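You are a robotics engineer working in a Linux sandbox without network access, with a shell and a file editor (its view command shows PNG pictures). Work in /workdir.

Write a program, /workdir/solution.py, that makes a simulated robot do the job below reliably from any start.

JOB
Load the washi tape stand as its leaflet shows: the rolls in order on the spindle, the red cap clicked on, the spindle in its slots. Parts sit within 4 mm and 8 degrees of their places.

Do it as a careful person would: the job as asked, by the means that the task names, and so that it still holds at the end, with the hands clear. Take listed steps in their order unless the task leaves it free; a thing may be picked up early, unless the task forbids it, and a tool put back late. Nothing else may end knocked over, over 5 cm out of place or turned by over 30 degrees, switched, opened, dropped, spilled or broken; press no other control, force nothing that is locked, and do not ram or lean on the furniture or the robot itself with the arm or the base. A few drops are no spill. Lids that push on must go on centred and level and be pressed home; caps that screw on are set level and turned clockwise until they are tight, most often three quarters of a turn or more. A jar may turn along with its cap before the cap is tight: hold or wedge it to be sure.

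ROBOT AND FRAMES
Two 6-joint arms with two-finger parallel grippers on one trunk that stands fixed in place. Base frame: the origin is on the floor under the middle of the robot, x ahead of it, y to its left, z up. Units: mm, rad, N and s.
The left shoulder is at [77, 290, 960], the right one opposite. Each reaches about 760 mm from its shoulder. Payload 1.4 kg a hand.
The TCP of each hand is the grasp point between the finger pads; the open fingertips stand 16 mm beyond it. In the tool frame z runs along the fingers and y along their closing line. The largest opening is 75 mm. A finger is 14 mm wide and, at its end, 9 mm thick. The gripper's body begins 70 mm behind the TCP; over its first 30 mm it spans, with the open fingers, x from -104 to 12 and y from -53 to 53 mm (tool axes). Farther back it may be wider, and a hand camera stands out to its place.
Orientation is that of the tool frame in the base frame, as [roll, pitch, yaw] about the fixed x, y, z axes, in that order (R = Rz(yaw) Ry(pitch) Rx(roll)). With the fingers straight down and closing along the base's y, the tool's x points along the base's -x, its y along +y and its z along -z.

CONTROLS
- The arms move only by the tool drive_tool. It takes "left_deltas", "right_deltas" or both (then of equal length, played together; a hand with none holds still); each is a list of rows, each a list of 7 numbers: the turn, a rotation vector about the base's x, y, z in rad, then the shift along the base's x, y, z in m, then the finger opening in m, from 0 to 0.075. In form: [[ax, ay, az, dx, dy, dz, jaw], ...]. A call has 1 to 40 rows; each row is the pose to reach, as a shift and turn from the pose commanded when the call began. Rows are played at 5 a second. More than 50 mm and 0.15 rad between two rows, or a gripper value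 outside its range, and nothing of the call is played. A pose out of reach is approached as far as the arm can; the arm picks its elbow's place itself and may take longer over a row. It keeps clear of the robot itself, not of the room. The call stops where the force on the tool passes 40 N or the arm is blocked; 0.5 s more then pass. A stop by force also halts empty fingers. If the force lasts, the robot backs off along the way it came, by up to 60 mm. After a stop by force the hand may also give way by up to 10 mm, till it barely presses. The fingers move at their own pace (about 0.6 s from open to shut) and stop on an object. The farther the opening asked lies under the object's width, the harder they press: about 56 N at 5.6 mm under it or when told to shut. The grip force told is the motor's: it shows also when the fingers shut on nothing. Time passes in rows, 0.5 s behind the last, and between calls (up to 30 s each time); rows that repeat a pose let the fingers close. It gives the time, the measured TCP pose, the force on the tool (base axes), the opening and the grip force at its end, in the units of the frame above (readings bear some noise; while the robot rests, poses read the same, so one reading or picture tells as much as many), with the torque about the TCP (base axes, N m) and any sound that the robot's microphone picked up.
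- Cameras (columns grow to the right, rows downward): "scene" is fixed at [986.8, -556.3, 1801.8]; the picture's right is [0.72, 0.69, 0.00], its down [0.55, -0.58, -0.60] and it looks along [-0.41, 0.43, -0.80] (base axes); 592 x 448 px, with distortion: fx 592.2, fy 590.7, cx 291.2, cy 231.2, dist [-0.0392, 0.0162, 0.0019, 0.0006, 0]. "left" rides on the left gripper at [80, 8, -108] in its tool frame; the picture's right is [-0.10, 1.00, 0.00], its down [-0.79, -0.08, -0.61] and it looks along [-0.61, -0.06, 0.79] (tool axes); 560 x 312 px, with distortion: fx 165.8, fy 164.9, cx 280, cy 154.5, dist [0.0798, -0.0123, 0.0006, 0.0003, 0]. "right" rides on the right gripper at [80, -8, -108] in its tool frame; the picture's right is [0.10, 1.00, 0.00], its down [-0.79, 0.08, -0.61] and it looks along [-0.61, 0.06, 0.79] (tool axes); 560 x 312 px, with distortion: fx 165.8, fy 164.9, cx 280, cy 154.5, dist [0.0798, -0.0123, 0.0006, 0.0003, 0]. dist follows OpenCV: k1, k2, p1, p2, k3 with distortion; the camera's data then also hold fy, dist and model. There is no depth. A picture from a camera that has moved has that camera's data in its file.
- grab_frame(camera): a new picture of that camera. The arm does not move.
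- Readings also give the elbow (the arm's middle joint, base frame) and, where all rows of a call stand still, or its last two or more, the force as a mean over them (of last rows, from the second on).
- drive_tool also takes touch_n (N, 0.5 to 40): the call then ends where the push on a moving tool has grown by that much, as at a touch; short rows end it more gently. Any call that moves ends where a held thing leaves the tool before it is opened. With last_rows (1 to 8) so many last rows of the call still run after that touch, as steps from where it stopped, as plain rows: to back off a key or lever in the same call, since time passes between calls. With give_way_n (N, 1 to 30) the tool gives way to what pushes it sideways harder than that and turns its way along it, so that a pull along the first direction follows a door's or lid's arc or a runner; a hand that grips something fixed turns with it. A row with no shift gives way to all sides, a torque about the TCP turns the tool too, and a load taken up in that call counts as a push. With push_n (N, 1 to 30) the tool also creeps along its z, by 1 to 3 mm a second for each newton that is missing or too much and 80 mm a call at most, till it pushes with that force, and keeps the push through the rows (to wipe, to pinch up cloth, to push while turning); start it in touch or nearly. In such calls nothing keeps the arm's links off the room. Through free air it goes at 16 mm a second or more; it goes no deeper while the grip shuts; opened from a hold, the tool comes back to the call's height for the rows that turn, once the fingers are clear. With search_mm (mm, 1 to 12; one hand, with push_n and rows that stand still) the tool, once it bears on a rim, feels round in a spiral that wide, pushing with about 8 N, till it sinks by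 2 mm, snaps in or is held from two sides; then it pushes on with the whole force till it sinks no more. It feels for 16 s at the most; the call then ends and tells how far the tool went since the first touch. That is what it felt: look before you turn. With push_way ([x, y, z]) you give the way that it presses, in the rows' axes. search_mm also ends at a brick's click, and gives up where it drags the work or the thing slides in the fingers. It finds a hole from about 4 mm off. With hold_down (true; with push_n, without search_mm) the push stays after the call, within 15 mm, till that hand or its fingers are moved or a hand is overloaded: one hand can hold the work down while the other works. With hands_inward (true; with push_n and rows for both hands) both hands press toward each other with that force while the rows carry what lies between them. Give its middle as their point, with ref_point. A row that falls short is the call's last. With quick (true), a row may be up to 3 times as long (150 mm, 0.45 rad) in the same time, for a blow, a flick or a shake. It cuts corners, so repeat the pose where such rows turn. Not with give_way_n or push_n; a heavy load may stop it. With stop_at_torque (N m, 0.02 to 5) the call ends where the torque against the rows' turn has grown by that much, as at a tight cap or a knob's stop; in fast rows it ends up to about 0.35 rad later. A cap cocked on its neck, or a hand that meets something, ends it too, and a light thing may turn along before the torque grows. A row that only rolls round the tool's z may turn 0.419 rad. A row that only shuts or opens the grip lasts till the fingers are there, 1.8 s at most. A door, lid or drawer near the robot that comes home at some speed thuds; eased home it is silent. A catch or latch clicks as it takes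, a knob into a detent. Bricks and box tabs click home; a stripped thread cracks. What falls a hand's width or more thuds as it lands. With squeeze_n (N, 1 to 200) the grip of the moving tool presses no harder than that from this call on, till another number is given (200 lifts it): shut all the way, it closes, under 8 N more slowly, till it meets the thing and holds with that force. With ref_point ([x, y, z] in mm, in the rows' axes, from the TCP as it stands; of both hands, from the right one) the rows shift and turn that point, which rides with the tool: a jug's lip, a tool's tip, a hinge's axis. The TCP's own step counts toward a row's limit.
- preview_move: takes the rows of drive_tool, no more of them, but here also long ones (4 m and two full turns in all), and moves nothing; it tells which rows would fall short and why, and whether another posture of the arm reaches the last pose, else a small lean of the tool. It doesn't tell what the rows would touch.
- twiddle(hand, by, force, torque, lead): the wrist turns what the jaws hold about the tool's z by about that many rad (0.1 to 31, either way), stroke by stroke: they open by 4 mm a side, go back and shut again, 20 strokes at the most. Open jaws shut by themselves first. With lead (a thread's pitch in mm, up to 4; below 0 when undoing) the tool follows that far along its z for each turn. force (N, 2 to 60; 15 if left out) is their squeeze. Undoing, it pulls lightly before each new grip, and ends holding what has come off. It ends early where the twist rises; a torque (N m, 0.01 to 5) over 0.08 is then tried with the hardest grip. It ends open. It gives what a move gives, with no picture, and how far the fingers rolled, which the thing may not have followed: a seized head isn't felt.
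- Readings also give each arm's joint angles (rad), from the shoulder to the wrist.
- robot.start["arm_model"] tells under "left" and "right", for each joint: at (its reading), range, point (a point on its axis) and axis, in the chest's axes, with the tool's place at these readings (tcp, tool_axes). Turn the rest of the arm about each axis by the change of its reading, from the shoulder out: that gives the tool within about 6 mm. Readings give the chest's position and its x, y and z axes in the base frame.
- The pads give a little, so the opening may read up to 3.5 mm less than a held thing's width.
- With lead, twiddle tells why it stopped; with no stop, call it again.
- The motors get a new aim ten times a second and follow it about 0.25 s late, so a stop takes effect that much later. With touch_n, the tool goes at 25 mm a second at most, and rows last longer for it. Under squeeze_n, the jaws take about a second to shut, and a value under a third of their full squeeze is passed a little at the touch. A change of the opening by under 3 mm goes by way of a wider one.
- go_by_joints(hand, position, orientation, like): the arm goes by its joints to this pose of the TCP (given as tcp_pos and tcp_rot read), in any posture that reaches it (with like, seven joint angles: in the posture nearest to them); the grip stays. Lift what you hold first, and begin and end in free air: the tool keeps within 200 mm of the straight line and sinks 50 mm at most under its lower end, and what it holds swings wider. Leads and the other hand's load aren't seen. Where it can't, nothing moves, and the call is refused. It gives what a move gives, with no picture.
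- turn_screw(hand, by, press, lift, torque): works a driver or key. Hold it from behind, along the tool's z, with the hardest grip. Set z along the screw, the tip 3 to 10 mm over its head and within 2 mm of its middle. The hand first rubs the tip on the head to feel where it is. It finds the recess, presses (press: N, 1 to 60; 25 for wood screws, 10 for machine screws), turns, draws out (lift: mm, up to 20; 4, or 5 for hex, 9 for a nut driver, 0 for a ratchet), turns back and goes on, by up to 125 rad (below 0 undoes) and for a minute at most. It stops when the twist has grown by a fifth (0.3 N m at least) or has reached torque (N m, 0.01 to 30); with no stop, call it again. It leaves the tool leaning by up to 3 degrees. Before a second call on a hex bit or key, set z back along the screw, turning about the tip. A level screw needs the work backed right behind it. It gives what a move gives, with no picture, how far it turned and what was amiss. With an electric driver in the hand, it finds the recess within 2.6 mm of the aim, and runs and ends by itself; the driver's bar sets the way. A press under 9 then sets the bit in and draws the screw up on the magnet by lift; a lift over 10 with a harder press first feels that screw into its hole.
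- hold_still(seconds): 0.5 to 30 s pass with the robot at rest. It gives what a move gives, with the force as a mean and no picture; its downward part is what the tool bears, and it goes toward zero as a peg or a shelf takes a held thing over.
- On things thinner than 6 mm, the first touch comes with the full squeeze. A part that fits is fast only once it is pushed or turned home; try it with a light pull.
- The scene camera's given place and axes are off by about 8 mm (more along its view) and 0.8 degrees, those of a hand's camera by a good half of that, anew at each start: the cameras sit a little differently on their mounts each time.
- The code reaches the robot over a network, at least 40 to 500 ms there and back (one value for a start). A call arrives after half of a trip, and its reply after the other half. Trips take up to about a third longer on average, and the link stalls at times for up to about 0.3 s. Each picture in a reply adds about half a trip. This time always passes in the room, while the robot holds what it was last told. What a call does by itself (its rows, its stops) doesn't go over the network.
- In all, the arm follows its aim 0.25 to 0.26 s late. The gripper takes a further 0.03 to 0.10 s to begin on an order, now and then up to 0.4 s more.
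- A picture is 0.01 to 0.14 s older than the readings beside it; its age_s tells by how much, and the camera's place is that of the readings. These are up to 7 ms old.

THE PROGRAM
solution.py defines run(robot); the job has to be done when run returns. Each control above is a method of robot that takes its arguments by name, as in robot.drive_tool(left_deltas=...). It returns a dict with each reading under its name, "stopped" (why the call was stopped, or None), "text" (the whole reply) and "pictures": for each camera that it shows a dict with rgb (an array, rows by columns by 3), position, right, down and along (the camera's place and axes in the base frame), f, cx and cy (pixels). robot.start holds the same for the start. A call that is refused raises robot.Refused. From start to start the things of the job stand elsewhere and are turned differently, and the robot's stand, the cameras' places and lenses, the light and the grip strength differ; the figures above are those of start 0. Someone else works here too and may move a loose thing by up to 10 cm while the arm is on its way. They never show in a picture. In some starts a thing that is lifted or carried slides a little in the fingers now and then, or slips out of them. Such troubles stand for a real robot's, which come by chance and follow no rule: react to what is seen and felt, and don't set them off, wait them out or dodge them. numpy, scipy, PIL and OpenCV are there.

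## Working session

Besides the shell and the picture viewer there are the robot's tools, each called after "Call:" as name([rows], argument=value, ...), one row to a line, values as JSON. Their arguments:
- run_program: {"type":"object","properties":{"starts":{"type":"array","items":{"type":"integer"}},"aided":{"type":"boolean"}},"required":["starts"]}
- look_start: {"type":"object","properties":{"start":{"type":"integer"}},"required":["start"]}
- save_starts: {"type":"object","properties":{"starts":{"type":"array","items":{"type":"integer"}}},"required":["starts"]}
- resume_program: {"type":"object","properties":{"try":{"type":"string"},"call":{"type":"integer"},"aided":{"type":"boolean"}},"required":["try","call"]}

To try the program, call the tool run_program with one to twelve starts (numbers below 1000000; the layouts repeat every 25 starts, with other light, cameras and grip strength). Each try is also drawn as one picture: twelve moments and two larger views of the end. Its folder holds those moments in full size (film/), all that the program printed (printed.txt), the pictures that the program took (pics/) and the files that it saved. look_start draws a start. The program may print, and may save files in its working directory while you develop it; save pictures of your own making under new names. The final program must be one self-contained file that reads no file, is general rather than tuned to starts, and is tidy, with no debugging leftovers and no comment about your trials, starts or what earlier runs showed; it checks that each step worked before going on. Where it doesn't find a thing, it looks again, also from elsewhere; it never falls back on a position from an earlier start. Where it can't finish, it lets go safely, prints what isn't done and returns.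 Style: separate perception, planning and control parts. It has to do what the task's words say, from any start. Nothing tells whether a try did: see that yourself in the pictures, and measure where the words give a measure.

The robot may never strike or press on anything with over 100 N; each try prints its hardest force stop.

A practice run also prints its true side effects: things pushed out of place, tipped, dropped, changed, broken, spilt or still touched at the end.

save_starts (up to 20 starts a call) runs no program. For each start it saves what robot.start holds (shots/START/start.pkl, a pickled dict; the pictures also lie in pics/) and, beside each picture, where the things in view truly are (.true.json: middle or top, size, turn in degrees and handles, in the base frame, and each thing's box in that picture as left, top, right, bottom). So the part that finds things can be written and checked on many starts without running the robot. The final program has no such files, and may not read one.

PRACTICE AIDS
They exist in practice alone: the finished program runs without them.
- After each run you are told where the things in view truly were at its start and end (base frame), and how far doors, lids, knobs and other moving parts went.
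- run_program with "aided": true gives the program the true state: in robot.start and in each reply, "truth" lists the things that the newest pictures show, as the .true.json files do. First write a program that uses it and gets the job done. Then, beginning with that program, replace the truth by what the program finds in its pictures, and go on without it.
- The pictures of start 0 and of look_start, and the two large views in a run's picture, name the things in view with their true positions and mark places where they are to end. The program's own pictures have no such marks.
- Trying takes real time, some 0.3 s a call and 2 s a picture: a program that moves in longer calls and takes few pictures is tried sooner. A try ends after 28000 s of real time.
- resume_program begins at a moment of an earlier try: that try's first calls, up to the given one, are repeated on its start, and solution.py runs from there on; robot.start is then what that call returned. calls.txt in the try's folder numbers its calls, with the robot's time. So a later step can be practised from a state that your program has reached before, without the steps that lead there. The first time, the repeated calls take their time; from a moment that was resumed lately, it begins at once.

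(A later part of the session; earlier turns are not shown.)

```bash
cd /workdir && cat src/30_tracker.py
```

```text
# ======================================================================================
# Perception: where everything is
# ======================================================================================

def spread(shift, tilt, spin=None):
    """A twist's covariance from the standard deviations of its shift and of its turn (degrees)."""
    turning = np.array([tilt, tilt, tilt if spin is None else spin]) * DEG
    return np.diag(np.r_[np.broadcast_to(shift, 3), turning] ** 2)


def spread_on_table(pose, shift, yaw):
    """The covariance of a thing that rests on the table at about this pose."""
    to_own_axes = adjoint(rigid(rotation=pose[:3, :3].T))
    return to_own_axes @ spread((shift, shift, 0.3), 0.3, yaw) @ to_own_axes.T


def settled(name, pose, rest):
    """The pose in this way of resting on the table that lies nearest to a measured one."""
    heading = (pose[:3, :3] @ rest[:3, :3].T)[:2, 0]
    result = on_table(0, 0, np.arctan2(heading[1], heading[0])) @ rest
    gap = carry(pose, SHAPES[name].middle) - carry(result, SHAPES[name].middle)
    return shifted(result, gap * (1, 1, 0))


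class Tracker:
    """A Kalman filter over a tree of frames: the tools, the cameras and the parts.

    The state of a tool is the error of its arm's joint readings. That of any other
    frame is its pose in the frame that it rides on."""

    JOINT_ERROR = np.array([0.02, 0.03, 0.03, 0.04, 0.04, 0.04])
    JOINT_DRIFT = np.array([0.003, 0.004, 0.004, 0.006, 0.006, 0.006])

    def __init__(self, start, chains):
        self.chains = chains
        frames = [*HANDS, *(hand + " camera" for hand in HANDS), "scene camera", *SHAPES]
        self.slots = {name: slice(6 * i, 6 * i + 6) for i, name in enumerate(frames)}
        self.covariance = np.zeros((6 * len(frames), 6 * len(frames)))
        self.parent = {name: None for name in SHAPES}
        self.local = {name: np.eye(4) for name in SHAPES}
        self.lost = set(SHAPES)
        self.joints, self.errors, self.openings, self.given_mounts = {}, {}, {}, {}
        for hand in HANDS:
            tool = pose_from_reading(start, hand)
            self.joints[hand] = chains[hand].solve(tool, chains[hand].rest)[0]
            self.errors[hand] = np.zeros(6)
            self.openings[hand] = start[hand + "_gripper_width"]
            self.loosen(hand, np.diag(self.JOINT_ERROR ** 2))
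            self.given_mounts[hand] = inverse(tool) @ Picture(start["pictures"][hand]).given_pose
            self.put(hand + " camera", hand, self.given_mounts[hand], spread(5, 0.5))
        self.put("scene camera", None, Picture(start["pictures"]["scene"]).given_pose,
                 spread((12, 12, 20), 1.2))

    def snapshot(self):
        return copy.deepcopy((self.covariance, self.parent, self.local, self.lost, self.errors))

    def restore(self, snapshot):
        self.covariance, self.parent, self.local, self.lost, self.errors = snapshot

    # ---- the tree of frames

    def put(self, name, parent, local, covariance):
        """Start a frame anew."""
        slot = self.slots[name]
        self.parent[name], self.local[name] = parent, local
        self.lost.discard(name)
        self.covariance[slot, :] = self.covariance[:, slot] = 0
        self.covariance[slot, slot] = covariance

    def loosen(self, name, covariance):
        self.covariance[self.slots[name], self.slots[name]] += covariance

    def detach(self, name, covariance):
        """Leave a part where it is now, riding on nothing."""
        self.put(name, None, self.pose(name), covariance)

    def unsettle_rolls(self, name):
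        """Allow for the play that the rolls have on a spindle which is lifted or lies."""
        for roll in set(self.group(name)[1:]).intersection(LEAFLET_ORDER):
            self.put(roll, name, rigid((seat_height(roll) + END_PLAY / 2) * UP), spread((1.5, 1.5, 3), 2))

    def lose(self, name):
        """Note that a part is gone from its place, with whatever rides on it."""
        self.detach(name, spread(0, 0))
        self.lost.add(name)

    def parts(self):
        """The parts whose places are known."""
        return [name for name in SHAPES if self.lost.isdisjoint(self.lineage(name))]

    def lineage(self, name):
        """A part and the frames that it rides on, directly or not."""
        return [] if name is None else [name] + self.lineage(self.parent.get(name))

    def group(self, name):
        """A part and the parts that ride on it."""
        return [name] + [part for part in STACK if self.parent[part] == name]

    def holder(self, name):
        """The hand that a part rides on, if any."""
        return next((frame for frame in self.lineage(name) if frame in HANDS), None)

    def load(self, hand):
        """The part that a hand holds, if any."""
        return next((name for name in SHAPES if self.parent[name] == hand), None)

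    def is_upright(self, name):
        return angle_between(self.pose(name)[:3, 2], UP) < 12 * DEG

    def true_joints(self, hand):
        return self.joints[hand] + self.errors[hand]

    def _locate(self, name):
        """A frame's pose in the base frame, and how its twist follows from the state."""
        slope = np.zeros((6, len(self.covariance)))
        if name is None:
            return np.eye(4), slope
        if name in HANDS:
            pose, jacobian = self.chains[name].tool_and_jacobian(self.true_joints(name))
            slope[:, self.slots[name]] = adjoint(rigid(rotation=pose[:3, :3].T)) @ jacobian
            return pose, slope
        pose, slope = self._locate(self.parent[name])
        slope = adjoint(inverse(self.local[name])) @ slope
        slope[:, self.slots[name]] += np.eye(6)
        return pose @ self.local[name], slope

    def _relate(self, name, frame):
        (pose, slope), (origin, origin_slope) = self._locate(name), self._locate(frame)
        relative = inverse(origin) @ pose
        return relative, slope - adjoint(inverse(relative)) @ origin_slope

    def pose(self, name, frame=None):
        return self._relate(name, frame)[0]

    def doubt(self, name, frame=None):
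        """The covariance of a frame's pose as seen from another."""
        slope = self._relate(name, frame)[1]
        return slope @ self.covariance @ slope.T

    # ---- readings

    def arm_moved(self, hand, tool, opening):
        joints = self.chains[hand].solve(tool, self.joints[hand])[0]
        way = np.abs(joints - self.joints[hand]).max()
        self.loosen(hand, np.diag(self.JOINT_DRIFT ** 2) * min(1.5, way / 0.5))
        self.joints[hand], self.openings[hand] = joints, opening

    def measure(self, name, frame, pose, information, gradient=np.zeros(6)):
        """Take in a measurement of one frame's pose in another."""
        total = np.zeros(len(self.covariance))
        for _ in range(3):
            expected, slope = self._relate(name, frame)
            miss = twist_between(expected, pose) + slope @ total
            across = self.covariance @ slope.T
            gain = across @ np.linalg.inv(np.eye(6) + information @ slope @ across)
            step = gain @ (gradient + information @ miss) - total
            total += step
            for hand in HANDS:
                self.errors[hand] = self.errors[hand] + step[self.slots[hand]]
            for other in self.local:
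                self.local[other] = nudge(self.local[other], step[self.slots[other]])
        self.covariance -= gain @ information @ across.T
        self.covariance = (self.covariance + self.covariance.T) / 2

    # ---- pictures

    def robot_solids(self, camera):
        """The arms as (shape, frame) pairs, without the housing of the camera that looks."""
        solids = []
        for hand in HANDS:
            points = self.chains[hand].layout(self.true_joints(hand))[1]
            solids += [(finger_shape(side, self.openings[hand]), hand) for side in (-1, 1)]
            solids += [(solid_shape(finger_bulk(side, self.openings[hand])[-1]), hand)
                       for side in (-1, 1)]
            solids += [(solid_shape(PALM), hand), (solid_shape(WRIST), hand)]
            if camera != hand + " camera":
                solids += [(solid_shape(CAMERA_ROD), hand),
                           (solid_shape(CAMERA_HOUSING), hand + " camera")]
                solids += [(solid_shape(limb(points[i], points[i + 1], LINK_RADIUS)), None)
                           for i in range(4)]
        return solids

    def calibrate_mount(self, hand, picture):
        """Find how a hand's camera truly sits, from the fingers in its picture."""
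        camera = hand + " camera"
        fingers = [finger_shape(side, self.openings[hand]) for side in (-1, 1)]
        shape = Shape(fingers[0].pieces + fingers[1].pieces)
        shape.lines = fingers[0].lines + fingers[1].lines
        match = Match(picture, shape, Black(), self.pose(hand, camera), self.doubt(hand, camera), [])
        match.slide_by_edges()
        match.refine()
        self.measure(hand, camera, match.pose, match.information, match.gradient)
        return match


class View:
    """One picture, tied to the tracker's frames."""

    def __init__(self, tracker, source, data):
        self.tracker, self.source, self.camera = tracker, source, source + " camera"
        self.picture = Picture(data)
        self.robot = tracker.robot_solids(self.camera)
        self.matches, self.seen = {}, set()

    def solids(self, leave_out=()):
        to_camera = inverse(self.tracker.pose(self.camera))
        parts = [(SHAPES[name], name) for name in self.tracker.parts() if name not in leave_out]
        frames = {frame for _, frame in self.robot + parts}
        poses = {frame: to_camera @ self.tracker.pose(frame) for frame in frames}
        return [(shape, poses[frame]) for shape, frame in self.robot + parts]

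    def match(self, name):
        pose, doubt = self.tracker.pose(name, self.camera), self.tracker.doubt(name, self.camera)
        return Match(self.picture, SHAPES[name], COLOURS[name], pose, doubt, self.solids([name]))

    def follow(self, names):
        """Update the parts that show where they are expected, the clearest first."""
        self.seen.difference_update(names)
        self.matches.update({name: self.match(name).fit() for name in names})
        changed = False
        for name in sorted(names, key=lambda n: -self.matches[n].quality * self.matches[n].in_view):
            match = self.matches[name]
            if changed and not (match.good() and self._agrees(name, match)):
                match = self.matches[name] = self.match(name).fit()
            if match.good() and self._agrees(name, match):
                self.tracker.measure(name, self.camera, match.pose, match.information,
                                     match.gradient)
                self.seen.add(name)
                changed = True

    def _agrees(self, name, match):
        miss = twist_between(self.tracker.pose(name, self.camera), match.pose)
        miss += np.linalg.solve(match.information + np.linalg.inv(spread(10, 5)), match.gradient)
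        doubt = self.tracker.doubt(name, self.camera)
        return miss @ np.linalg.solve(np.eye(6) + match.information @ doubt,
                                      match.information @ miss) < 30

    def missed(self, names):
        """Those of these parts that should show clearly but don't."""
        return [name for name in names if name not in self.seen and name in self.matches
                and self.matches[name].conspicuous()]

    def follow_all(self):
        """Follow every part; allow for a part that slid in the fingers and an arm that strayed."""
        tracker, hand = self.tracker, self.source
        load = tracker.load(hand)
        if load:
            tracker.loosen(load, spread(1, 1))
        self.follow(tracker.parts())
        if load and not self.seen.intersection(tracker.group(load)):
            self._retry(load, spread(8, 12), tracker.group(load))
        still = [name for name in tracker.parts() if tracker.holder(name) is None]
        if hand in HANDS and len(self.missed(still)) > len(self.seen.intersection(still)):
            self._retry(hand, np.diag(tracker.JOINT_ERROR ** 2) / 2, still, at_least=2)

    def _retry(self, frame, slack, names, at_least=1):
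        """Follow some parts again with more doubt about a frame; keep that if it helps."""
        before, seen, matches = self.tracker.snapshot(), set(self.seen), dict(self.matches)
        self.tracker.loosen(frame, slack)
        self.follow(names)
        if len(self.seen) < len(seen) + at_least:
            self.tracker.restore(before)
            self.seen, self.matches = seen, matches

    def patches(self, name):
        """Rays to the patches of a part's colour that have about its size if on the table."""
        shape, camera = SHAPES[name], self.tracker.pose(self.camera)
        mask = (COLOURS[name].likeness(self.picture, WHOLE) > 0.45).astype(np.uint8)
        mask = cv2.morphologyEx(mask, cv2.MORPH_CLOSE, np.ones((3, 3), np.uint8))
        _, _, sizes, middles = cv2.connectedComponentsWithStats(mask)
        for area, middle in zip(sizes[1:, cv2.CC_STAT_AREA], middles[1:].round().astype(int)):
            sight = self.picture.rays[middle[1], middle[0]]
            ray = camera[:3, :3] @ sight
            if ray[2] > -0.15 or area < 12:
                continue
            reach = (TABLE_Z + min(shape.middle[2], 35) - camera[2, 3]) / ray[2]
            place = camera[:3, 3] + reach * ray
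            share = area / (np.pi * (shape.radius * self.picture.focal[0] / (reach * sight[2])) ** 2)
            if reach > 0 and 0.04 < share < 2.5 and 150 < place[0] < 900 and abs(place[1]) < 600:
                yield ray

    def search(self, name, tumbled):
        """The best sighting of a part with its riders, as a quality and a pose."""
        tracker, camera = self.tracker, self.tracker.pose(self.camera)
        members = {member: tracker.pose(member, name) for member in tracker.group(name)}
        lead = "teal" if "teal" in members else name
        shape, solids, sightings = SHAPES[lead], self.solids(members), [(0.0, None)]
        slack = spread(8, 8) if tumbled else spread(3, 1.5)

        def trial(member, pose, doubt):
            others = [(SHAPES[m], pose @ local) for m, local in members.items() if m != member]
            return Match(self.picture, SHAPES[member], COLOURS[member], pose @ members[member],
                         doubt, solids + others)

        for ray, (rest, headings) in itertools.product(self.patches(lead),
                                                       RESTS[name][:None if tumbled else 1]):
            trials = []
            for heading in headings:
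                pose = on_table(0, 0, heading * DEG) @ rest
                middle = carry(pose @ members[lead], shape.middle) - camera[:3, 3]
                pose = shifted(pose, ray * middle[2] / ray[2] - middle)
                doubt = spread_on_table(pose @ members[lead], 0.2 * shape.radius, 10) + slack
                trials.append(trial(lead, inverse(camera) @ pose, doubt))
            trials = [match for match in trials if match.in_view > 0.3 / len(members)]
            scores = [match.slide() for match in trials]
            for index in np.argsort(scores)[::-1][:1 + len(members)]:
                match = trials[index]
                if scores[index] > 0.2 and match.refine().good():
                    pose = match.pose @ inverse(members[lead])
                    fits = [match] + [trial(m, pose, slack).fit() for m in members if m != lead]
                    quality = np.average([fit.quality for fit in fits],
                                         weights=[fit.pixels for fit in fits])
                    quality *= min(1, 0.4 + match.in_view) if len(members) == 1 else 1.3
                    pose = camera @ pose
                    sightings.append((quality, pose if tumbled else settled(name, pose, rest)))
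        return max(sightings, key=lambda sighting: sighting[0])


class Ground:
    """A map of the table that tells where things other than the kit stand, and how high they may be."""

    CELL, TALLEST = 10.0, 280.0
    ORIGIN = np.array([260.0, -700.0])
    SIZE = (80, 140)

    def __init__(self):
        cells = np.moveaxis(np.indices(self.SIZE), 0, -1) * self.CELL + self.ORIGIN
        self.points = np.dstack([cells, np.full(self.SIZE, TABLE_Z)])
        self.bare = np.zeros(self.SIZE, int)
        self.taken = np.zeros(self.SIZE, int)
        self.heights = np.zeros(self.SIZE)

    def add(self, view):
        """Mark the cells where a view shows bare table, and those where it shows something else."""
        picture, tracker = view.picture, view.tracker
        seen = carry(inverse(tracker.pose(view.camera)), self.points)
        pixels = picture.project(seen)
        known = np.isfinite(picture.cover(view.solids(), (slice(0, picture.height),
                                                          slice(0, picture.width))))
        known = cv2.dilate(known.astype(np.uint8), np.ones((7, 7), np.uint8))
        clear = picture.contains(pixels, 2) & (seen[..., 2] > 0) & (sample(known, pixels) == 0)
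        places = np.array([tracker.pose(name)[:3, 3] for name in tracker.parts()]).reshape(-1, 3)
        nearest = np.linalg.norm(self.points[:, :, None] - places, axis=-1).min(axis=-1, initial=1e3)
        if (clear & (nearest < 70)).sum() < 30:
            return
        light = cv2.GaussianBlur(np.log(picture.rgb.mean(axis=2) + 5), (0, 0), 0.8)
        rough = cv2.morphologyEx(light, cv2.MORPH_GRADIENT, np.ones((3, 3), np.uint8))
        light -= np.percentile(sample(light, pixels)[clear & (nearest < 70)], 70)
        other = (light > 0.22) | (light < -0.8) | (rough > 0.15)
        other = cv2.morphologyEx(other.astype(np.uint8), cv2.MORPH_CLOSE, np.ones((9, 9), np.uint8))
        other = sample(other, pixels) > 0
        self.bare += clear & ~other
        self.taken += clear & other
        unseen = (self.bare == 0) & (self.points[..., 0] > 450) & (nearest > 90)
        blocked = ((self.taken >= np.maximum(self.bare, 1)) | unseen).astype(np.uint8)
        for operation in (cv2.MORPH_OPEN, cv2.MORPH_CLOSE):
            blocked = cv2.morphologyEx(blocked, operation, np.ones((3, 3), np.uint8))
        inside = self.CELL * cv2.distanceTransform(blocked, cv2.DIST_L2, 5)
        heights = blocked * np.minimum(15 + 2.2 * inside, self.TALLEST)
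        self.heights = cv2.dilate(heights.astype(np.float32), np.ones((3, 3), np.uint8))

    def intrusion(self, points):
        """How deep each point may lie in a foreign thing."""
        cells = ((points[..., :2] - self.ORIGIN) / self.CELL).round().astype(int)
        mapped = np.all((cells >= 0) & (cells < self.SIZE), axis=-1)
        cells = np.clip(cells, 0, np.array(self.SIZE) - 1)
        heights = self.heights[cells[..., 0], cells[..., 1]] * mapped
        return np.maximum(0, TABLE_Z + heights - points[..., 2]) * (heights > 0)


class Senses:
    """Takes pictures and keeps the tracker and the map up to date."""

    def __init__(self, robot, chains):
        self.robot, self.tracker, self.ground = robot, Tracker(robot.start, chains), Ground()
        self.fallen, self.displaced = set(), set()
        pictures = robot.start["pictures"]
        for hand in HANDS:
            self.tracker.calibrate_mount(hand, Picture(pictures[hand]))
        self.survey([View(self.tracker, source, pictures[source]) for source in ("scene", *HANDS)])

    def views(self, *sources):
        return [View(self.tracker, source, self.robot.grab_frame(camera=source)["pictures"][source])
                for source in sources]

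    def look(self, *sources):
        """The parts that new pictures show in their places. Those seen elsewhere are displaced."""
        views = self.views(*sources)
        seen, gone = self._follow(views)
        self.displaced = set()
        for name in gone:
            before = self.tracker.pose(name)
            if self._find(name, views, tumbled=False):
                seen.add(name)
                if np.linalg.norm((self.tracker.pose(name) - before)[:3, 3]) > 8 or name == "stand":
                    self.displaced.add(name)
        return seen

    def survey(self, views=None):
        """Look with all cameras, search for whatever is gone from its place, and map the table."""
        views = views or self.views("scene", *HANDS)
        for name in self._follow(views)[1]:
            self.tracker.lose(name)
        for name in SHAPES:
            if name in self.tracker.lost and name not in self.fallen:
                self._find(name, views, tumbled=False)
        for name in SHAPES:
            if name in self.tracker.lost and not self._find_on_spindle(name, views):
                self._find(name, views, tumbled=True)
        self.fallen &= self.tracker.lost
        for view in views:
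            self.ground.add(view)

    def _follow(self, views):
        """The parts that the views show in their places, and the loose ones that are gone."""
        tracker = self.tracker
        for view in views:
            view.follow_all()
        seen = set().union(*(view.seen for view in views))
        loose = [name for name in tracker.parts() if tracker.parent[name] is None]
        return seen, [name for name in loose if not seen.intersection(tracker.group(name))
                      and any(view.missed(tracker.group(name)) for view in views)]

    def _find(self, name, views, tumbled):
        """Search the views for a part on the table. Tells whether it was found."""
        for view in views:
            quality, pose = view.search(name, tumbled)
            if quality > 0.65:
                doubt = spread_on_table(pose, 30, 10) + tumbled * spread(10, 10)
                self.tracker.put(name, None, pose, doubt)
                if tumbled:
                    self.tracker.unsettle_rolls(name)
                for other in [view] + [v for v in views if v is not view]:
                    other.follow(self.tracker.group(name))
                return True
        return False

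    def _find_on_spindle(self, name, views):
        """Search for a part that may have fallen onto the spindle, at its seat or above it."""
        tracker = self.tracker
        if "spindle" in tracker.lost or name not in STACK[len(tracker.group("spindle")) - 1:][:1]:
            return False
        for height in np.arange(seat_height(name), PEG_TOP + 6, 12):
            before = tracker.snapshot()
            tracker.put(name, "spindle", rigid(height * UP), spread(4, 8))
            for view in views:
                view.follow([name])
            if sum(view.matches[name].quality for view in views if name in view.seen) > 0.9:
                if name == "cap" or tracker.pose(name, "spindle")[2, 3] > seat_height(name) + 5:
                    tracker.detach(name, spread(3, 3))
                return True
            tracker.restore(before)
        return False
```

```bash
cd /workdir && cat src/40_planning.py
```

```text
# ======================================================================================
# Planning
# ======================================================================================

DOWN = np.diag([-1.0, 1.0, -1.0])
PAD = np.array([1.0, 0.0, 10.0])
FINGERTIP = np.array([0.0, 0.0, 16.0])
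LET_GO = 13.0
BULKS = {**SHAPES, "stand": solid_shape(SHAPES["stand"].corners)}
SPINS = rigid(rotation=turns(UP, np.arange(0, 360, 10) * DEG))


class Grip:
    """A way to hold a round part: the tool's pose on it, and how wide it is between the pads."""

    def __init__(self, tool, width, cost=0.0, opening=None):
        self.tool, self.width, self.cost = tool, width, cost
        self.opening = min(FULL_OPENING, width + 24) if opening is None else opening
        self.tilt = angle_between(tool[:3, 2], -UP) / DEG


def grip_at(tilt, height, width, cost=0.0):
    """The pads at this height; the fingers lean off the axis with the camera toward the foot."""
    rotation = turn(-tilt * DEG * Y) @ DOWN
    return Grip(rigid(height * UP - rotation @ PAD, rotation), width, cost)


def low_grip(tilt, floor, width):
    """The grip whose fingertips end at this height on the part."""
    sine, cosine = np.sin(tilt * DEG), np.cos(tilt * DEG)
    height = floor + (FINGERTIP[2] - PAD[2]) * cosine + 7 * abs(sine) - PAD[0] * sine
    return grip_at(tilt, height, width, ((tilt - 15) / 30) ** 2)


def hook(tilt, roll, height):
    """Shut fingertips that reach this far down into a roll's core and bear on its near wall."""
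    rotation = turn(-tilt * DEG * Y) @ DOWN @ turn(roll * DEG * UP)
    tip = (7 * np.tan(tilt * DEG) + 9 / np.cos(tilt * DEG) - CORE_RADIUS, 0, height)
    return Grip(rigid(tip - rotation @ FINGERTIP, rotation), 0, (roll / 90) ** 2 / 2, opening=0)


def grips_for(members, upright=True):
    """The grips worth trying on a part; members are the part and those that ride on it."""
    name, barrel = members[0], 2 * JOURNAL_RADIUS
    if "cap" in members[1:]:
        bands = [("teal", 0.5, 0.3), ("teal", 0.72, 0.0), ("blue", 0.45, 1.0)]
        return [grip_at(tilt, seat_height(roll) + share * ROLL_HEIGHT[roll], 2 * ROLL_RADIUS[roll], cost)
                for roll, share, cost in bands
                for tilt in (-90, -60, -52, -46, -40, -35, 20, 35, 50, 56, 62, 90)]
    if name == "spindle":
        bare = seat_height(STACK[len(members) - 1])
        if bare > BARREL_TOP - 15:
            return [low_grip(tilt, BARREL_TOP + 2, 2 * PEG_RADIUS) for tilt in (-40, 0, 20, 40, 55)]
        return [grip_at(tilt, max(bare + 12, 76), barrel, abs(tilt) / 90)
                for tilt in (-60, -50, -40, -30, 10, 25, 40, 50, 60, 70)]
    if name == "cap":
        floor, width, middle = CAP_FLANGE + 2.5, barrel, (CAP_FLANGE + CAP_HEIGHT) / 2 + 1
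    else:
        floor, width = max(3.0, ROLL_HEIGHT[name] - 17), 2 * ROLL_RADIUS[name]
        middle = ROLL_HEIGHT[name] / 2
    if upright:
        return [low_grip(tilt, floor, width) for tilt in (5, 12, 20, 28, 35, 41, 46, 50, 53)]
    return [grip_at(tilt, middle, width) for tilt in (-75, -55, -40, 40, 50, 60, 75, 90)]


def unwieldiness(name, grip):
    """What it costs to fit a part with this grip: a slanted hand gives way as it presses."""
    if name != "cap":
        return 0.0
    return np.inf if grip.tilt > 44 else (max(0.0, grip.tilt - 20) / 10) ** 2


def shortfall(gap, least, ample):
    """A cost that is zero for an ample gap, grows as it narrows, and is infinite below the least."""
    return np.where(gap < least, np.inf, 3 * np.clip((ample - gap) / (ample - least), 0, 1) ** 2)


def least(costs):
    """The index of the smallest cost."""
    return np.unravel_index(costs.argmin(), costs.shape)


class Move:
    """What a hand is to do next with a part: "pick" it, "drag" it, "set down" or "deliver" it.

    tool is where the hand goes for that, goal where the part goes, and cost covers all the
    moves up to the delivery."""

    def __init__(self, action=None, cost=np.inf, hand=None, grip=None, tool=None, goal=None):
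        self.action, self.cost, self.hand = action, cost, hand
        self.grip, self.tool, self.goal = grip, tool, goal

    def __lt__(self, other):
        return self.cost < other.cost


class Planner:
    """Chooses postures and ways that the arms can reach without touching what they shouldn't."""

    GOOD_ENOUGH, DETOUR, DRAG = 4.0, 2.0, 55.0

    def __init__(self, tracker, ground):
        self.tracker, self.ground, self.chains = tracker, ground, tracker.chains
        self.failures = {hand: [] for hand in HANDS}
        self.first_places = [tracker.pose(name)[:3, 3] for name in tracker.parts()]
        self.finger_skins = {side: np.vstack([Convex(c).skin(8) for c in finger_bulk(side, 0)[:2]])
                             for side in (-1, 1)}
        self.carriage_skins = {side: Convex(finger_bulk(side, 0)[2]).skin(11) for side in (-1, 1)}
        self.body_skins = {}
        for hand in HANDS:
            housing = carry(tracker.given_mounts[hand], CAMERA_HOUSING)
            self.body_skins[hand] = np.vstack([Convex(PALM).skin(10), Convex(WRIST).skin(20),
                                               Convex(CAMERA_ROD).skin(14), Convex(housing).skin(12)])
        self.part_skins = {name: np.vstack([solid.skin(10) for solid, _ in shape.pieces])
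                           for name, shape in SHAPES.items()}

    # ---- clearances

    def obstacles(self, leave_out=(), shapes=SHAPES):
        """The parts that no hand holds, as (shape, pose) pairs."""
        return [(shapes[name], self.tracker.pose(name)) for name in self.tracker.parts()
                if name not in leave_out and self.tracker.holder(name) is None]

    @staticmethod
    def gaps(points, obstacles):
        """For each set of points in a stack, its least distance from the obstacles, up to 60."""
        gaps = np.full(points.shape[:-1], 60.0)
        for shape, pose in obstacles:
            near = np.sum((points - carry(pose, shape.middle)) ** 2, axis=-1) < (shape.radius + 30) ** 2
            if near.any():
                gaps[near] = np.minimum(gaps[near], shape.distance(carry(inverse(pose), points[near])))
        return gaps.min(axis=-1)

    def skeleton(self, hand, joints):
        """Points along the middle of the arm, from the elbow to the fingertips and the camera."""
        tool, points, _ = self.chains[hand].layout(joints)
        ends = carry(tool, [(-44, 0, -167), (-44, 0, -70), (0, 0, 0), (80, 0, -108)])
        links = [points[..., i, :] * share + points[..., i + 1, :] * (1 - share)
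                 for i in (1, 2) for share in (0, 0.25, 0.5, 0.75)]
        return np.concatenate([np.stack(links, axis=-2), ends], axis=-2)

    def clearances(self, hand, joints, opening, finger_obstacles, body_obstacles):
        """For a stack of postures: the gap round the fingers, that round the rest of the hand,
        and how deep the arm may be in foreign things."""
        tools = self.chains[hand].tool(joints)
        fingers, carriages = (np.vstack([skins[side] + side * opening / 2 * Y for side in (-1, 1)])
                              for skins in (self.finger_skins, self.carriage_skins))
        fingers = carry(tools, fingers)
        body = carry(tools, np.vstack([self.body_skins[hand], carriages]))
        finger_gap = np.minimum(self.gaps(fingers, finger_obstacles),
                                fingers[..., 2].min(axis=-1) - TABLE_Z + 4)
        body_gap = np.minimum(self.gaps(body, body_obstacles), body[..., 2].min(axis=-1) - TABLE_Z)
        skeleton = self.skeleton(hand, joints)
        hull = np.concatenate([fingers[:, ::5], body[:, ::3], skeleton[:, :9] - LINK_RADIUS * UP], axis=1)
        return finger_gap, body_gap, self.ground.intrusion(hull).max(axis=-1)

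    def room_from_robot(self, hand, joints):
        """How far the hand stays outside the zones that the robot guards round its trunk, its
        own shoulder and the other arm when that is parked."""
        skeleton = self.skeleton(hand, joints - self.tracker.errors[hand])
        camera, shoulder = skeleton[:, -1], self.chains[hand].points[1]
        trunk = np.maximum(skeleton[:, 8:, 0] - 195, skeleton[:, 8:, 2] - shoulder[2] + 40).min(axis=1)
        own = np.maximum(np.linalg.norm((camera - self.chains[hand].base)[:, :2], axis=1) - 115,
                         camera[:, 2] - shoulder[2] - 70)
        other = other_hand(hand)
        parked = self.skeleton(other, self.chains[other].solve(self.parking(other))[0])
        apart = np.linalg.norm(skeleton[:, :, None] - parked, axis=-1).min(axis=(1, 2)) - 150
        return np.minimum.reduce([trunk, own, apart / 3])

    # ---- postures

    def reach(self, hand, tools, seed=None):
        """The postures for a stack of tool poses, and a cost for how awkward they are."""
        chain = self.chains[hand]
        joints, reached = chain.solve(tools, seed, margin=0.02)
        read = joints - self.tracker.errors[hand]
        room = np.minimum(read - chain.low, chain.high - read)
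        cost = (shortfall(room, 0.06, np.array([0.3, 0.3, 0.45, 0.25, 0.3, 0.25])).sum(axis=-1) / 2
                + 0.25 * ((joints[..., 4] - np.pi / 2) ** 2 + joints[..., 5] ** 2))
        return joints, np.where(reached, cost, np.inf)

    def rate(self, hand, tools, rises, opening, finger_obstacles, body_obstacles):
        """What it costs to bring the tool down onto each of these poses from so far above."""
        costs = np.full(len(tools), np.inf)
        lowest = carry(tools, np.vstack([PALM, [(80, 0, -108)]]))[..., 2].min(axis=-1)
        wrists = carry(tools, (-44, 0, -167)) - self.chains[hand].points[1]
        index = np.flatnonzero((lowest > TABLE_Z) & (np.linalg.norm(wrists, axis=-1) < 640))
        if len(index):
            joints, cost = self.reach(hand, tools[index])
            above = shifted(tools[index], rises[index, None] * UP)
            cost = (cost + self.reach(hand, above, joints)[1]) / 2
            index, joints, cost = (a[np.isfinite(cost)] for a in (index, joints, cost))
        if len(index):
            fingers, body, intrusion = self.clearances(hand, joints, opening,
                                                       finger_obstacles, body_obstacles)
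            costs[index] = (cost + shortfall(fingers, 0.5, 8) + shortfall(body, 4, 18)
                            + shortfall(self.room_from_robot(hand, joints), 0, 25)
                            + 1.5 * (intrusion > 0) + intrusion / 8)
        for failed in self.failures[hand]:
            near = np.linalg.norm(carry(tools, PALM[[0, -1]]) - carry(failed, PALM[[0, -1]]), axis=-1)
            costs += 2.5 * np.clip(1.5 - near.max(axis=-1) / 50, 0, 1)
        return costs

    def members_at(self, name, pose):
        """A part and its riders as (shape, pose) pairs, with the part at this pose."""
        return [(SHAPES[member], pose @ self.tracker.pose(member, name))
                for member in self.tracker.group(name)]

    def headroom(self, name, pose, tools):
        """How far the tool must rise from these poses for its fingertips to clear a part."""
        top = max(carry(at, shape.corners)[:, 2].max() for shape, at in self.members_at(name, pose))
        return np.maximum(25, top + 28 - tools[..., 2, 3])

    def holds(self, name, poses, grips, wanted=True, rise=0.0, opening=None):
        """By hand, grip and pose of a part: the least cost of holding it so, and the tool's pose.
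        wanted tells by hand and grip which ones to work out."""
        costs = np.full((len(HANDS), len(grips), len(poses)), np.inf)
        tools = np.zeros(costs.shape + (4, 4))
        others, bulks = (self.obstacles(self.tracker.group(name), shapes) for shapes in (SHAPES, BULKS))
        opening = max(grip.opening for grip in grips) if opening is None else opening
        for h, row in enumerate(np.broadcast_to(wanted, costs.shape[:2])):
            chosen = np.flatnonzero(row)
            for p, pose in enumerate(poses if len(chosen) else ()):
                options = np.concatenate([pose @ SPINS @ grips[g].tool for g in chosen])
                rises = np.maximum(rise, self.headroom(name, pose, options))
                rated = self.rate(HANDS[h], options, rises, opening, others,
                                  bulks + self.members_at(name, pose)).reshape(len(chosen), -1)
                costs[h, chosen, p] = rated.min(axis=1)
                tools[h, chosen, p] = options[rated.argmin(axis=1) + len(SPINS) * np.arange(len(chosen))]
        return costs, tools

    # ---- moves

    def releases(self, name, goals, grips, wanted, rise=0.0):
        """Like holds, for poses where the part is let go."""
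        return self.holds(name, goals, grips, wanted, rise, max(grip.width for grip in grips) + LET_GO)

    def deliveries(self, name, goals, grips, wanted, rise):
        costs, tools = self.releases(name, goals, grips, wanted, rise)
        return costs + np.array([[unwieldiness(name, grip)] for grip in grips]), tools

    def room_at(self, name, places):
        """The gap that a part would have round it at these places on the table."""
        rim = ring(SHAPES[name].corners[:, 0].max(), 8, 12)
        points = np.asarray(places)[..., None, :] + rim
        gaps = self.gaps(points, self.obstacles(self.tracker.group(name)))
        return np.where(self.ground.intrusion(points).max(axis=-1) > 0, 0, gaps)

    def spots(self, name):
        """Roomy places among those where the kit stood, where a part can be set down."""
        pairs = itertools.combinations_with_replacement(self.first_places, 2)
        places = np.array([(*(a + b)[:2] / 2, TABLE_Z) for a, b in pairs])
        merit = np.minimum(self.room_at(name, places), 45) - np.abs(places[:, 0] - 430) / 10
        spots = []
        for place in places[np.argsort(-merit)]:
            if self.room_at(name, place) > 15 and all(np.linalg.norm(place - s) > 50 for s in spots):
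                spots.append(place)
        return [rigid(place) for place in spots[:6]]

    def stopovers(self, name, goals, rise):
        """Places where a part can change hands or grips, and the cost of going on from each."""
        spots, grips = self.spots(name), grips_for(self.tracker.group(name))
        onward = self.deliveries(name, goals, grips, True, rise)[0].min(axis=2, keepdims=True)
        picks = self.holds(name, spots, grips, np.isfinite(onward[..., 0]))[0]
        costs = picks + onward + np.array([[grip.cost] for grip in grips])
        return spots, costs.min(axis=(0, 1)) + self.DETOUR

    def next_move(self, name, goals, rise=0.0):
        """The next move toward one of a part's goal poses, which it is lowered onto by rise."""
        if self.tracker.holder(name):
            return self._carry_on(name, goals, rise)
        move = self._pick(name, goals, rise)
        if move.cost > 2 * self.GOOD_ENOUGH and name in LEAFLET_ORDER and self.tracker.is_upright(name):
            move = min(move, self._drag(name))
        return move

    def _pick(self, name, goals, rise):
        grips = grips_for(self.tracker.group(name), self.tracker.is_upright(name))
        picks, tools = self.holds(name, [self.tracker.pose(name)], grips)
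        picks = picks[..., 0] + [grip.cost for grip in grips]
        usable = np.isfinite(picks)
        onward = self.deliveries(name, goals, grips, usable, rise)[0].min(axis=2)
        if usable.any() and (picks + onward).min() > picks.min() + self.GOOD_ENOUGH:
            spots, later = self.stopovers(name, goals, rise)
            costs = self.releases(name, spots, grips, usable)[0] + later
            onward = np.minimum(onward, costs.min(axis=2, initial=np.inf))
        h, g = least(picks + onward)
        return Move("pick", picks[h, g] + onward[h, g], HANDS[h], grips[g], tools[h, g, 0])

    def _drag(self, name):
        """Hook a roll that lies too far off and pull it toward an arm."""
        pose, best = self.tracker.pose(name), Move()
        hooks = [hook(tilt, roll, ROLL_HEIGHT[name] - 7)
                 for tilt in (36, 44, 50, 56) for roll in (-90, -45, 0, 45, 90)]
        costs, tools = self.holds(name, [pose], hooks)
        for h, g in np.argwhere(np.isfinite(costs[..., 0])):
            tool, hand = tools[h, g, 0], HANDS[h]
            inward = unit((self.chains[hand].base - pose[:3, 3]) * (1, 1, 0))
            for angle in (0, -20, 20, -40, 40):
                pull = self.DRAG * turn(angle * DEG * UP) @ inward
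                shifts = np.linspace(0, 1, 5)[1:, None] * pull
                room = self.room_at(name, pose[:3, 3] + shifts)
                others = self.obstacles([name], BULKS)
                along = self.rate(hand, shifted(tool, shifts), np.full(4, 25), 0, others, others)
                cost = (2 * self.GOOD_ENOUGH + (costs[h, g, 0] + along.max()) / 4 + hooks[g].cost
                        + shortfall(room.min(), 2, 20) + 2 * angle_between(-pull, tool[:3, 2] * (1, 1, 0)))
                best = min(best, Move("drag", cost, hand, hooks[g], tool, shifted(pose, pull)))
        return best

    def _carry_on(self, name, goals, rise):
        hand = self.tracker.holder(name)
        grip = Grip(self.tracker.pose(hand, name), self.tracker.openings[hand])
        costs, tools = self.deliveries(name, goals, [grip], [[h == hand] for h in HANDS], rise)
        index = least(costs)
        move = Move("deliver", costs[index], hand, grip, tools[index], goals[index[2]])
        if move.cost > self.GOOD_ENOUGH:
            move = min(move, self.set_down(name, *self.stopovers(name, goals, rise)))
        return move

    def set_down(self, name, spots, later=0.0):
        """The best of these spots for a held part, given what it costs to go on from each."""
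        hand = self.tracker.holder(name)
        grip = Grip(self.tracker.pose(hand, name), self.tracker.openings[hand])
        costs, tools = self.releases(name, spots, [grip], [[h == hand] for h in HANDS])
        if not costs.size:
            return Move()
        index = least(costs + later)
        return Move("set down", (costs + later)[index], hand, grip, tools[index], spots[index[2]])

    def parking(self, hand):
        """A tool pose high up near the arm's shoulder, with the camera toward the work."""
        base = self.chains[hand].base
        inward = -np.sign(base[1]) * 35 * DEG
        return rigid((base[0] + 180, 1.05 * base[1], TABLE_Z + 285),
                     turn(inward * UP) @ turn(-8 * DEG * Y) @ DOWN)

    def clear_height(self, hand):
        """The height at which the tool, with its load, is above the parts round it."""
        tracker, tool = self.tracker, self.tracker.pose(hand)
        hanging = [tool[2, 3] - carry(tracker.pose(name), SHAPES[name].corners)[:, 2].min()
                   for name in tracker.parts() if tracker.holder(name) == hand]
        tops = [carry(pose, shape.corners)[:, 2].max() for shape, pose in self.obstacles()
                if np.linalg.norm((pose - tool)[:2, 3]) < shape.radius + 45]
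        return max(tops + [TABLE_Z + 40]) + max(hanging + [FINGERTIP[2]]) + 20

    def lookouts(self):
        """Hands and tool poses from which their cameras see the table from other sides."""
        for sideways, hand in itertools.product((40, 250), HANDS):
            base = self.chains[hand].base
            place = np.array([430, np.sign(base[1]) * sideways, TABLE_Z + 200])
            yield hand, rigid(place, turn(np.arctan2(*(place - base)[1::-1]) / 2 * UP) @ DOWN)

    # ---- ways

    def way(self, hand, goal, opening):
        """Postures that lead from where the arm is to a tool pose, over what stands between."""
        chain, start = self.chains[hand], self.tracker.true_joints(hand)
        end = chain.solve(goal, margin=0.02)[0]
        if np.linalg.norm(carry(chain.tool(end), PALM) - carry(goal, PALM), axis=1).max() > 20:
            return None
        obstacles, options = self.obstacles(shapes=BULKS), []
        load = [carry(self.tracker.pose(name, hand), self.part_skins[name])
                for name in self.tracker.parts() if self.tracker.holder(name) == hand]
        ends = chain.tool(np.array([start, end]))
        for height in (0, 70, 110, 150, 190, 240, 300):
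            rises = np.maximum(0, TABLE_Z + height - ends[:, 2, 3])
            over = chain.solve(shifted(ends, rises[:, None] * UP), np.array([start, end]), 0.08)[0]
            corners = [start] + [q for q, rise in zip(over, rises) if rise > 0] + [end]
            path = np.vstack([np.linspace(a, b, 2 + int(np.abs(a - b).max() / 0.04))
                              for a, b in zip(corners, corners[1:])])
            fingers, body, intrusion = self.clearances(hand, path, opening, obstacles, obstacles)
            gaps = np.minimum(fingers, body)
            if load:
                points = carry(chain.tool(path), np.vstack(load))
                gaps = np.minimum.reduce([gaps, self.gaps(points, obstacles),
                                          points[..., 2].min(axis=-1) - TABLE_Z])
                intrusion = np.maximum(intrusion, self.ground.intrusion(points - 15 * UP).max(axis=-1))
            tools = chain.tool(path)[:, :3, 3]
            wanted = np.minimum.reduce([np.full(len(path), 22.0)] + [
                gaps[i] + 0.4 * np.linalg.norm(tools - tools[i], axis=1) - 2 for i in (0, -1)])
            room = self.room_from_robot(hand, path)
            fault = (np.maximum(0, wanted - gaps).max()
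                     + np.maximum(0, min(10, room[0], room[-1]) - room).max() / 2
                     + np.maximum(0, intrusion - max(intrusion[0], intrusion[-1])).max() / 5)
            options.append((fault + height / 200, np.array(corners)))
            if fault == 0:
                break
        return min(options, key=lambda option: option[0])[1]


def aligned(tool, part, goal):
    """The tool's pose after the least move that lays a held part's axis onto the goal's."""
    rotation = swing(part[:3, 2], goal[:3, 2])
    return rigid(goal[:3, 3] + rotation @ (tool[:3, 3] - part[:3, 3]), rotation @ tool[:3, :3])
```

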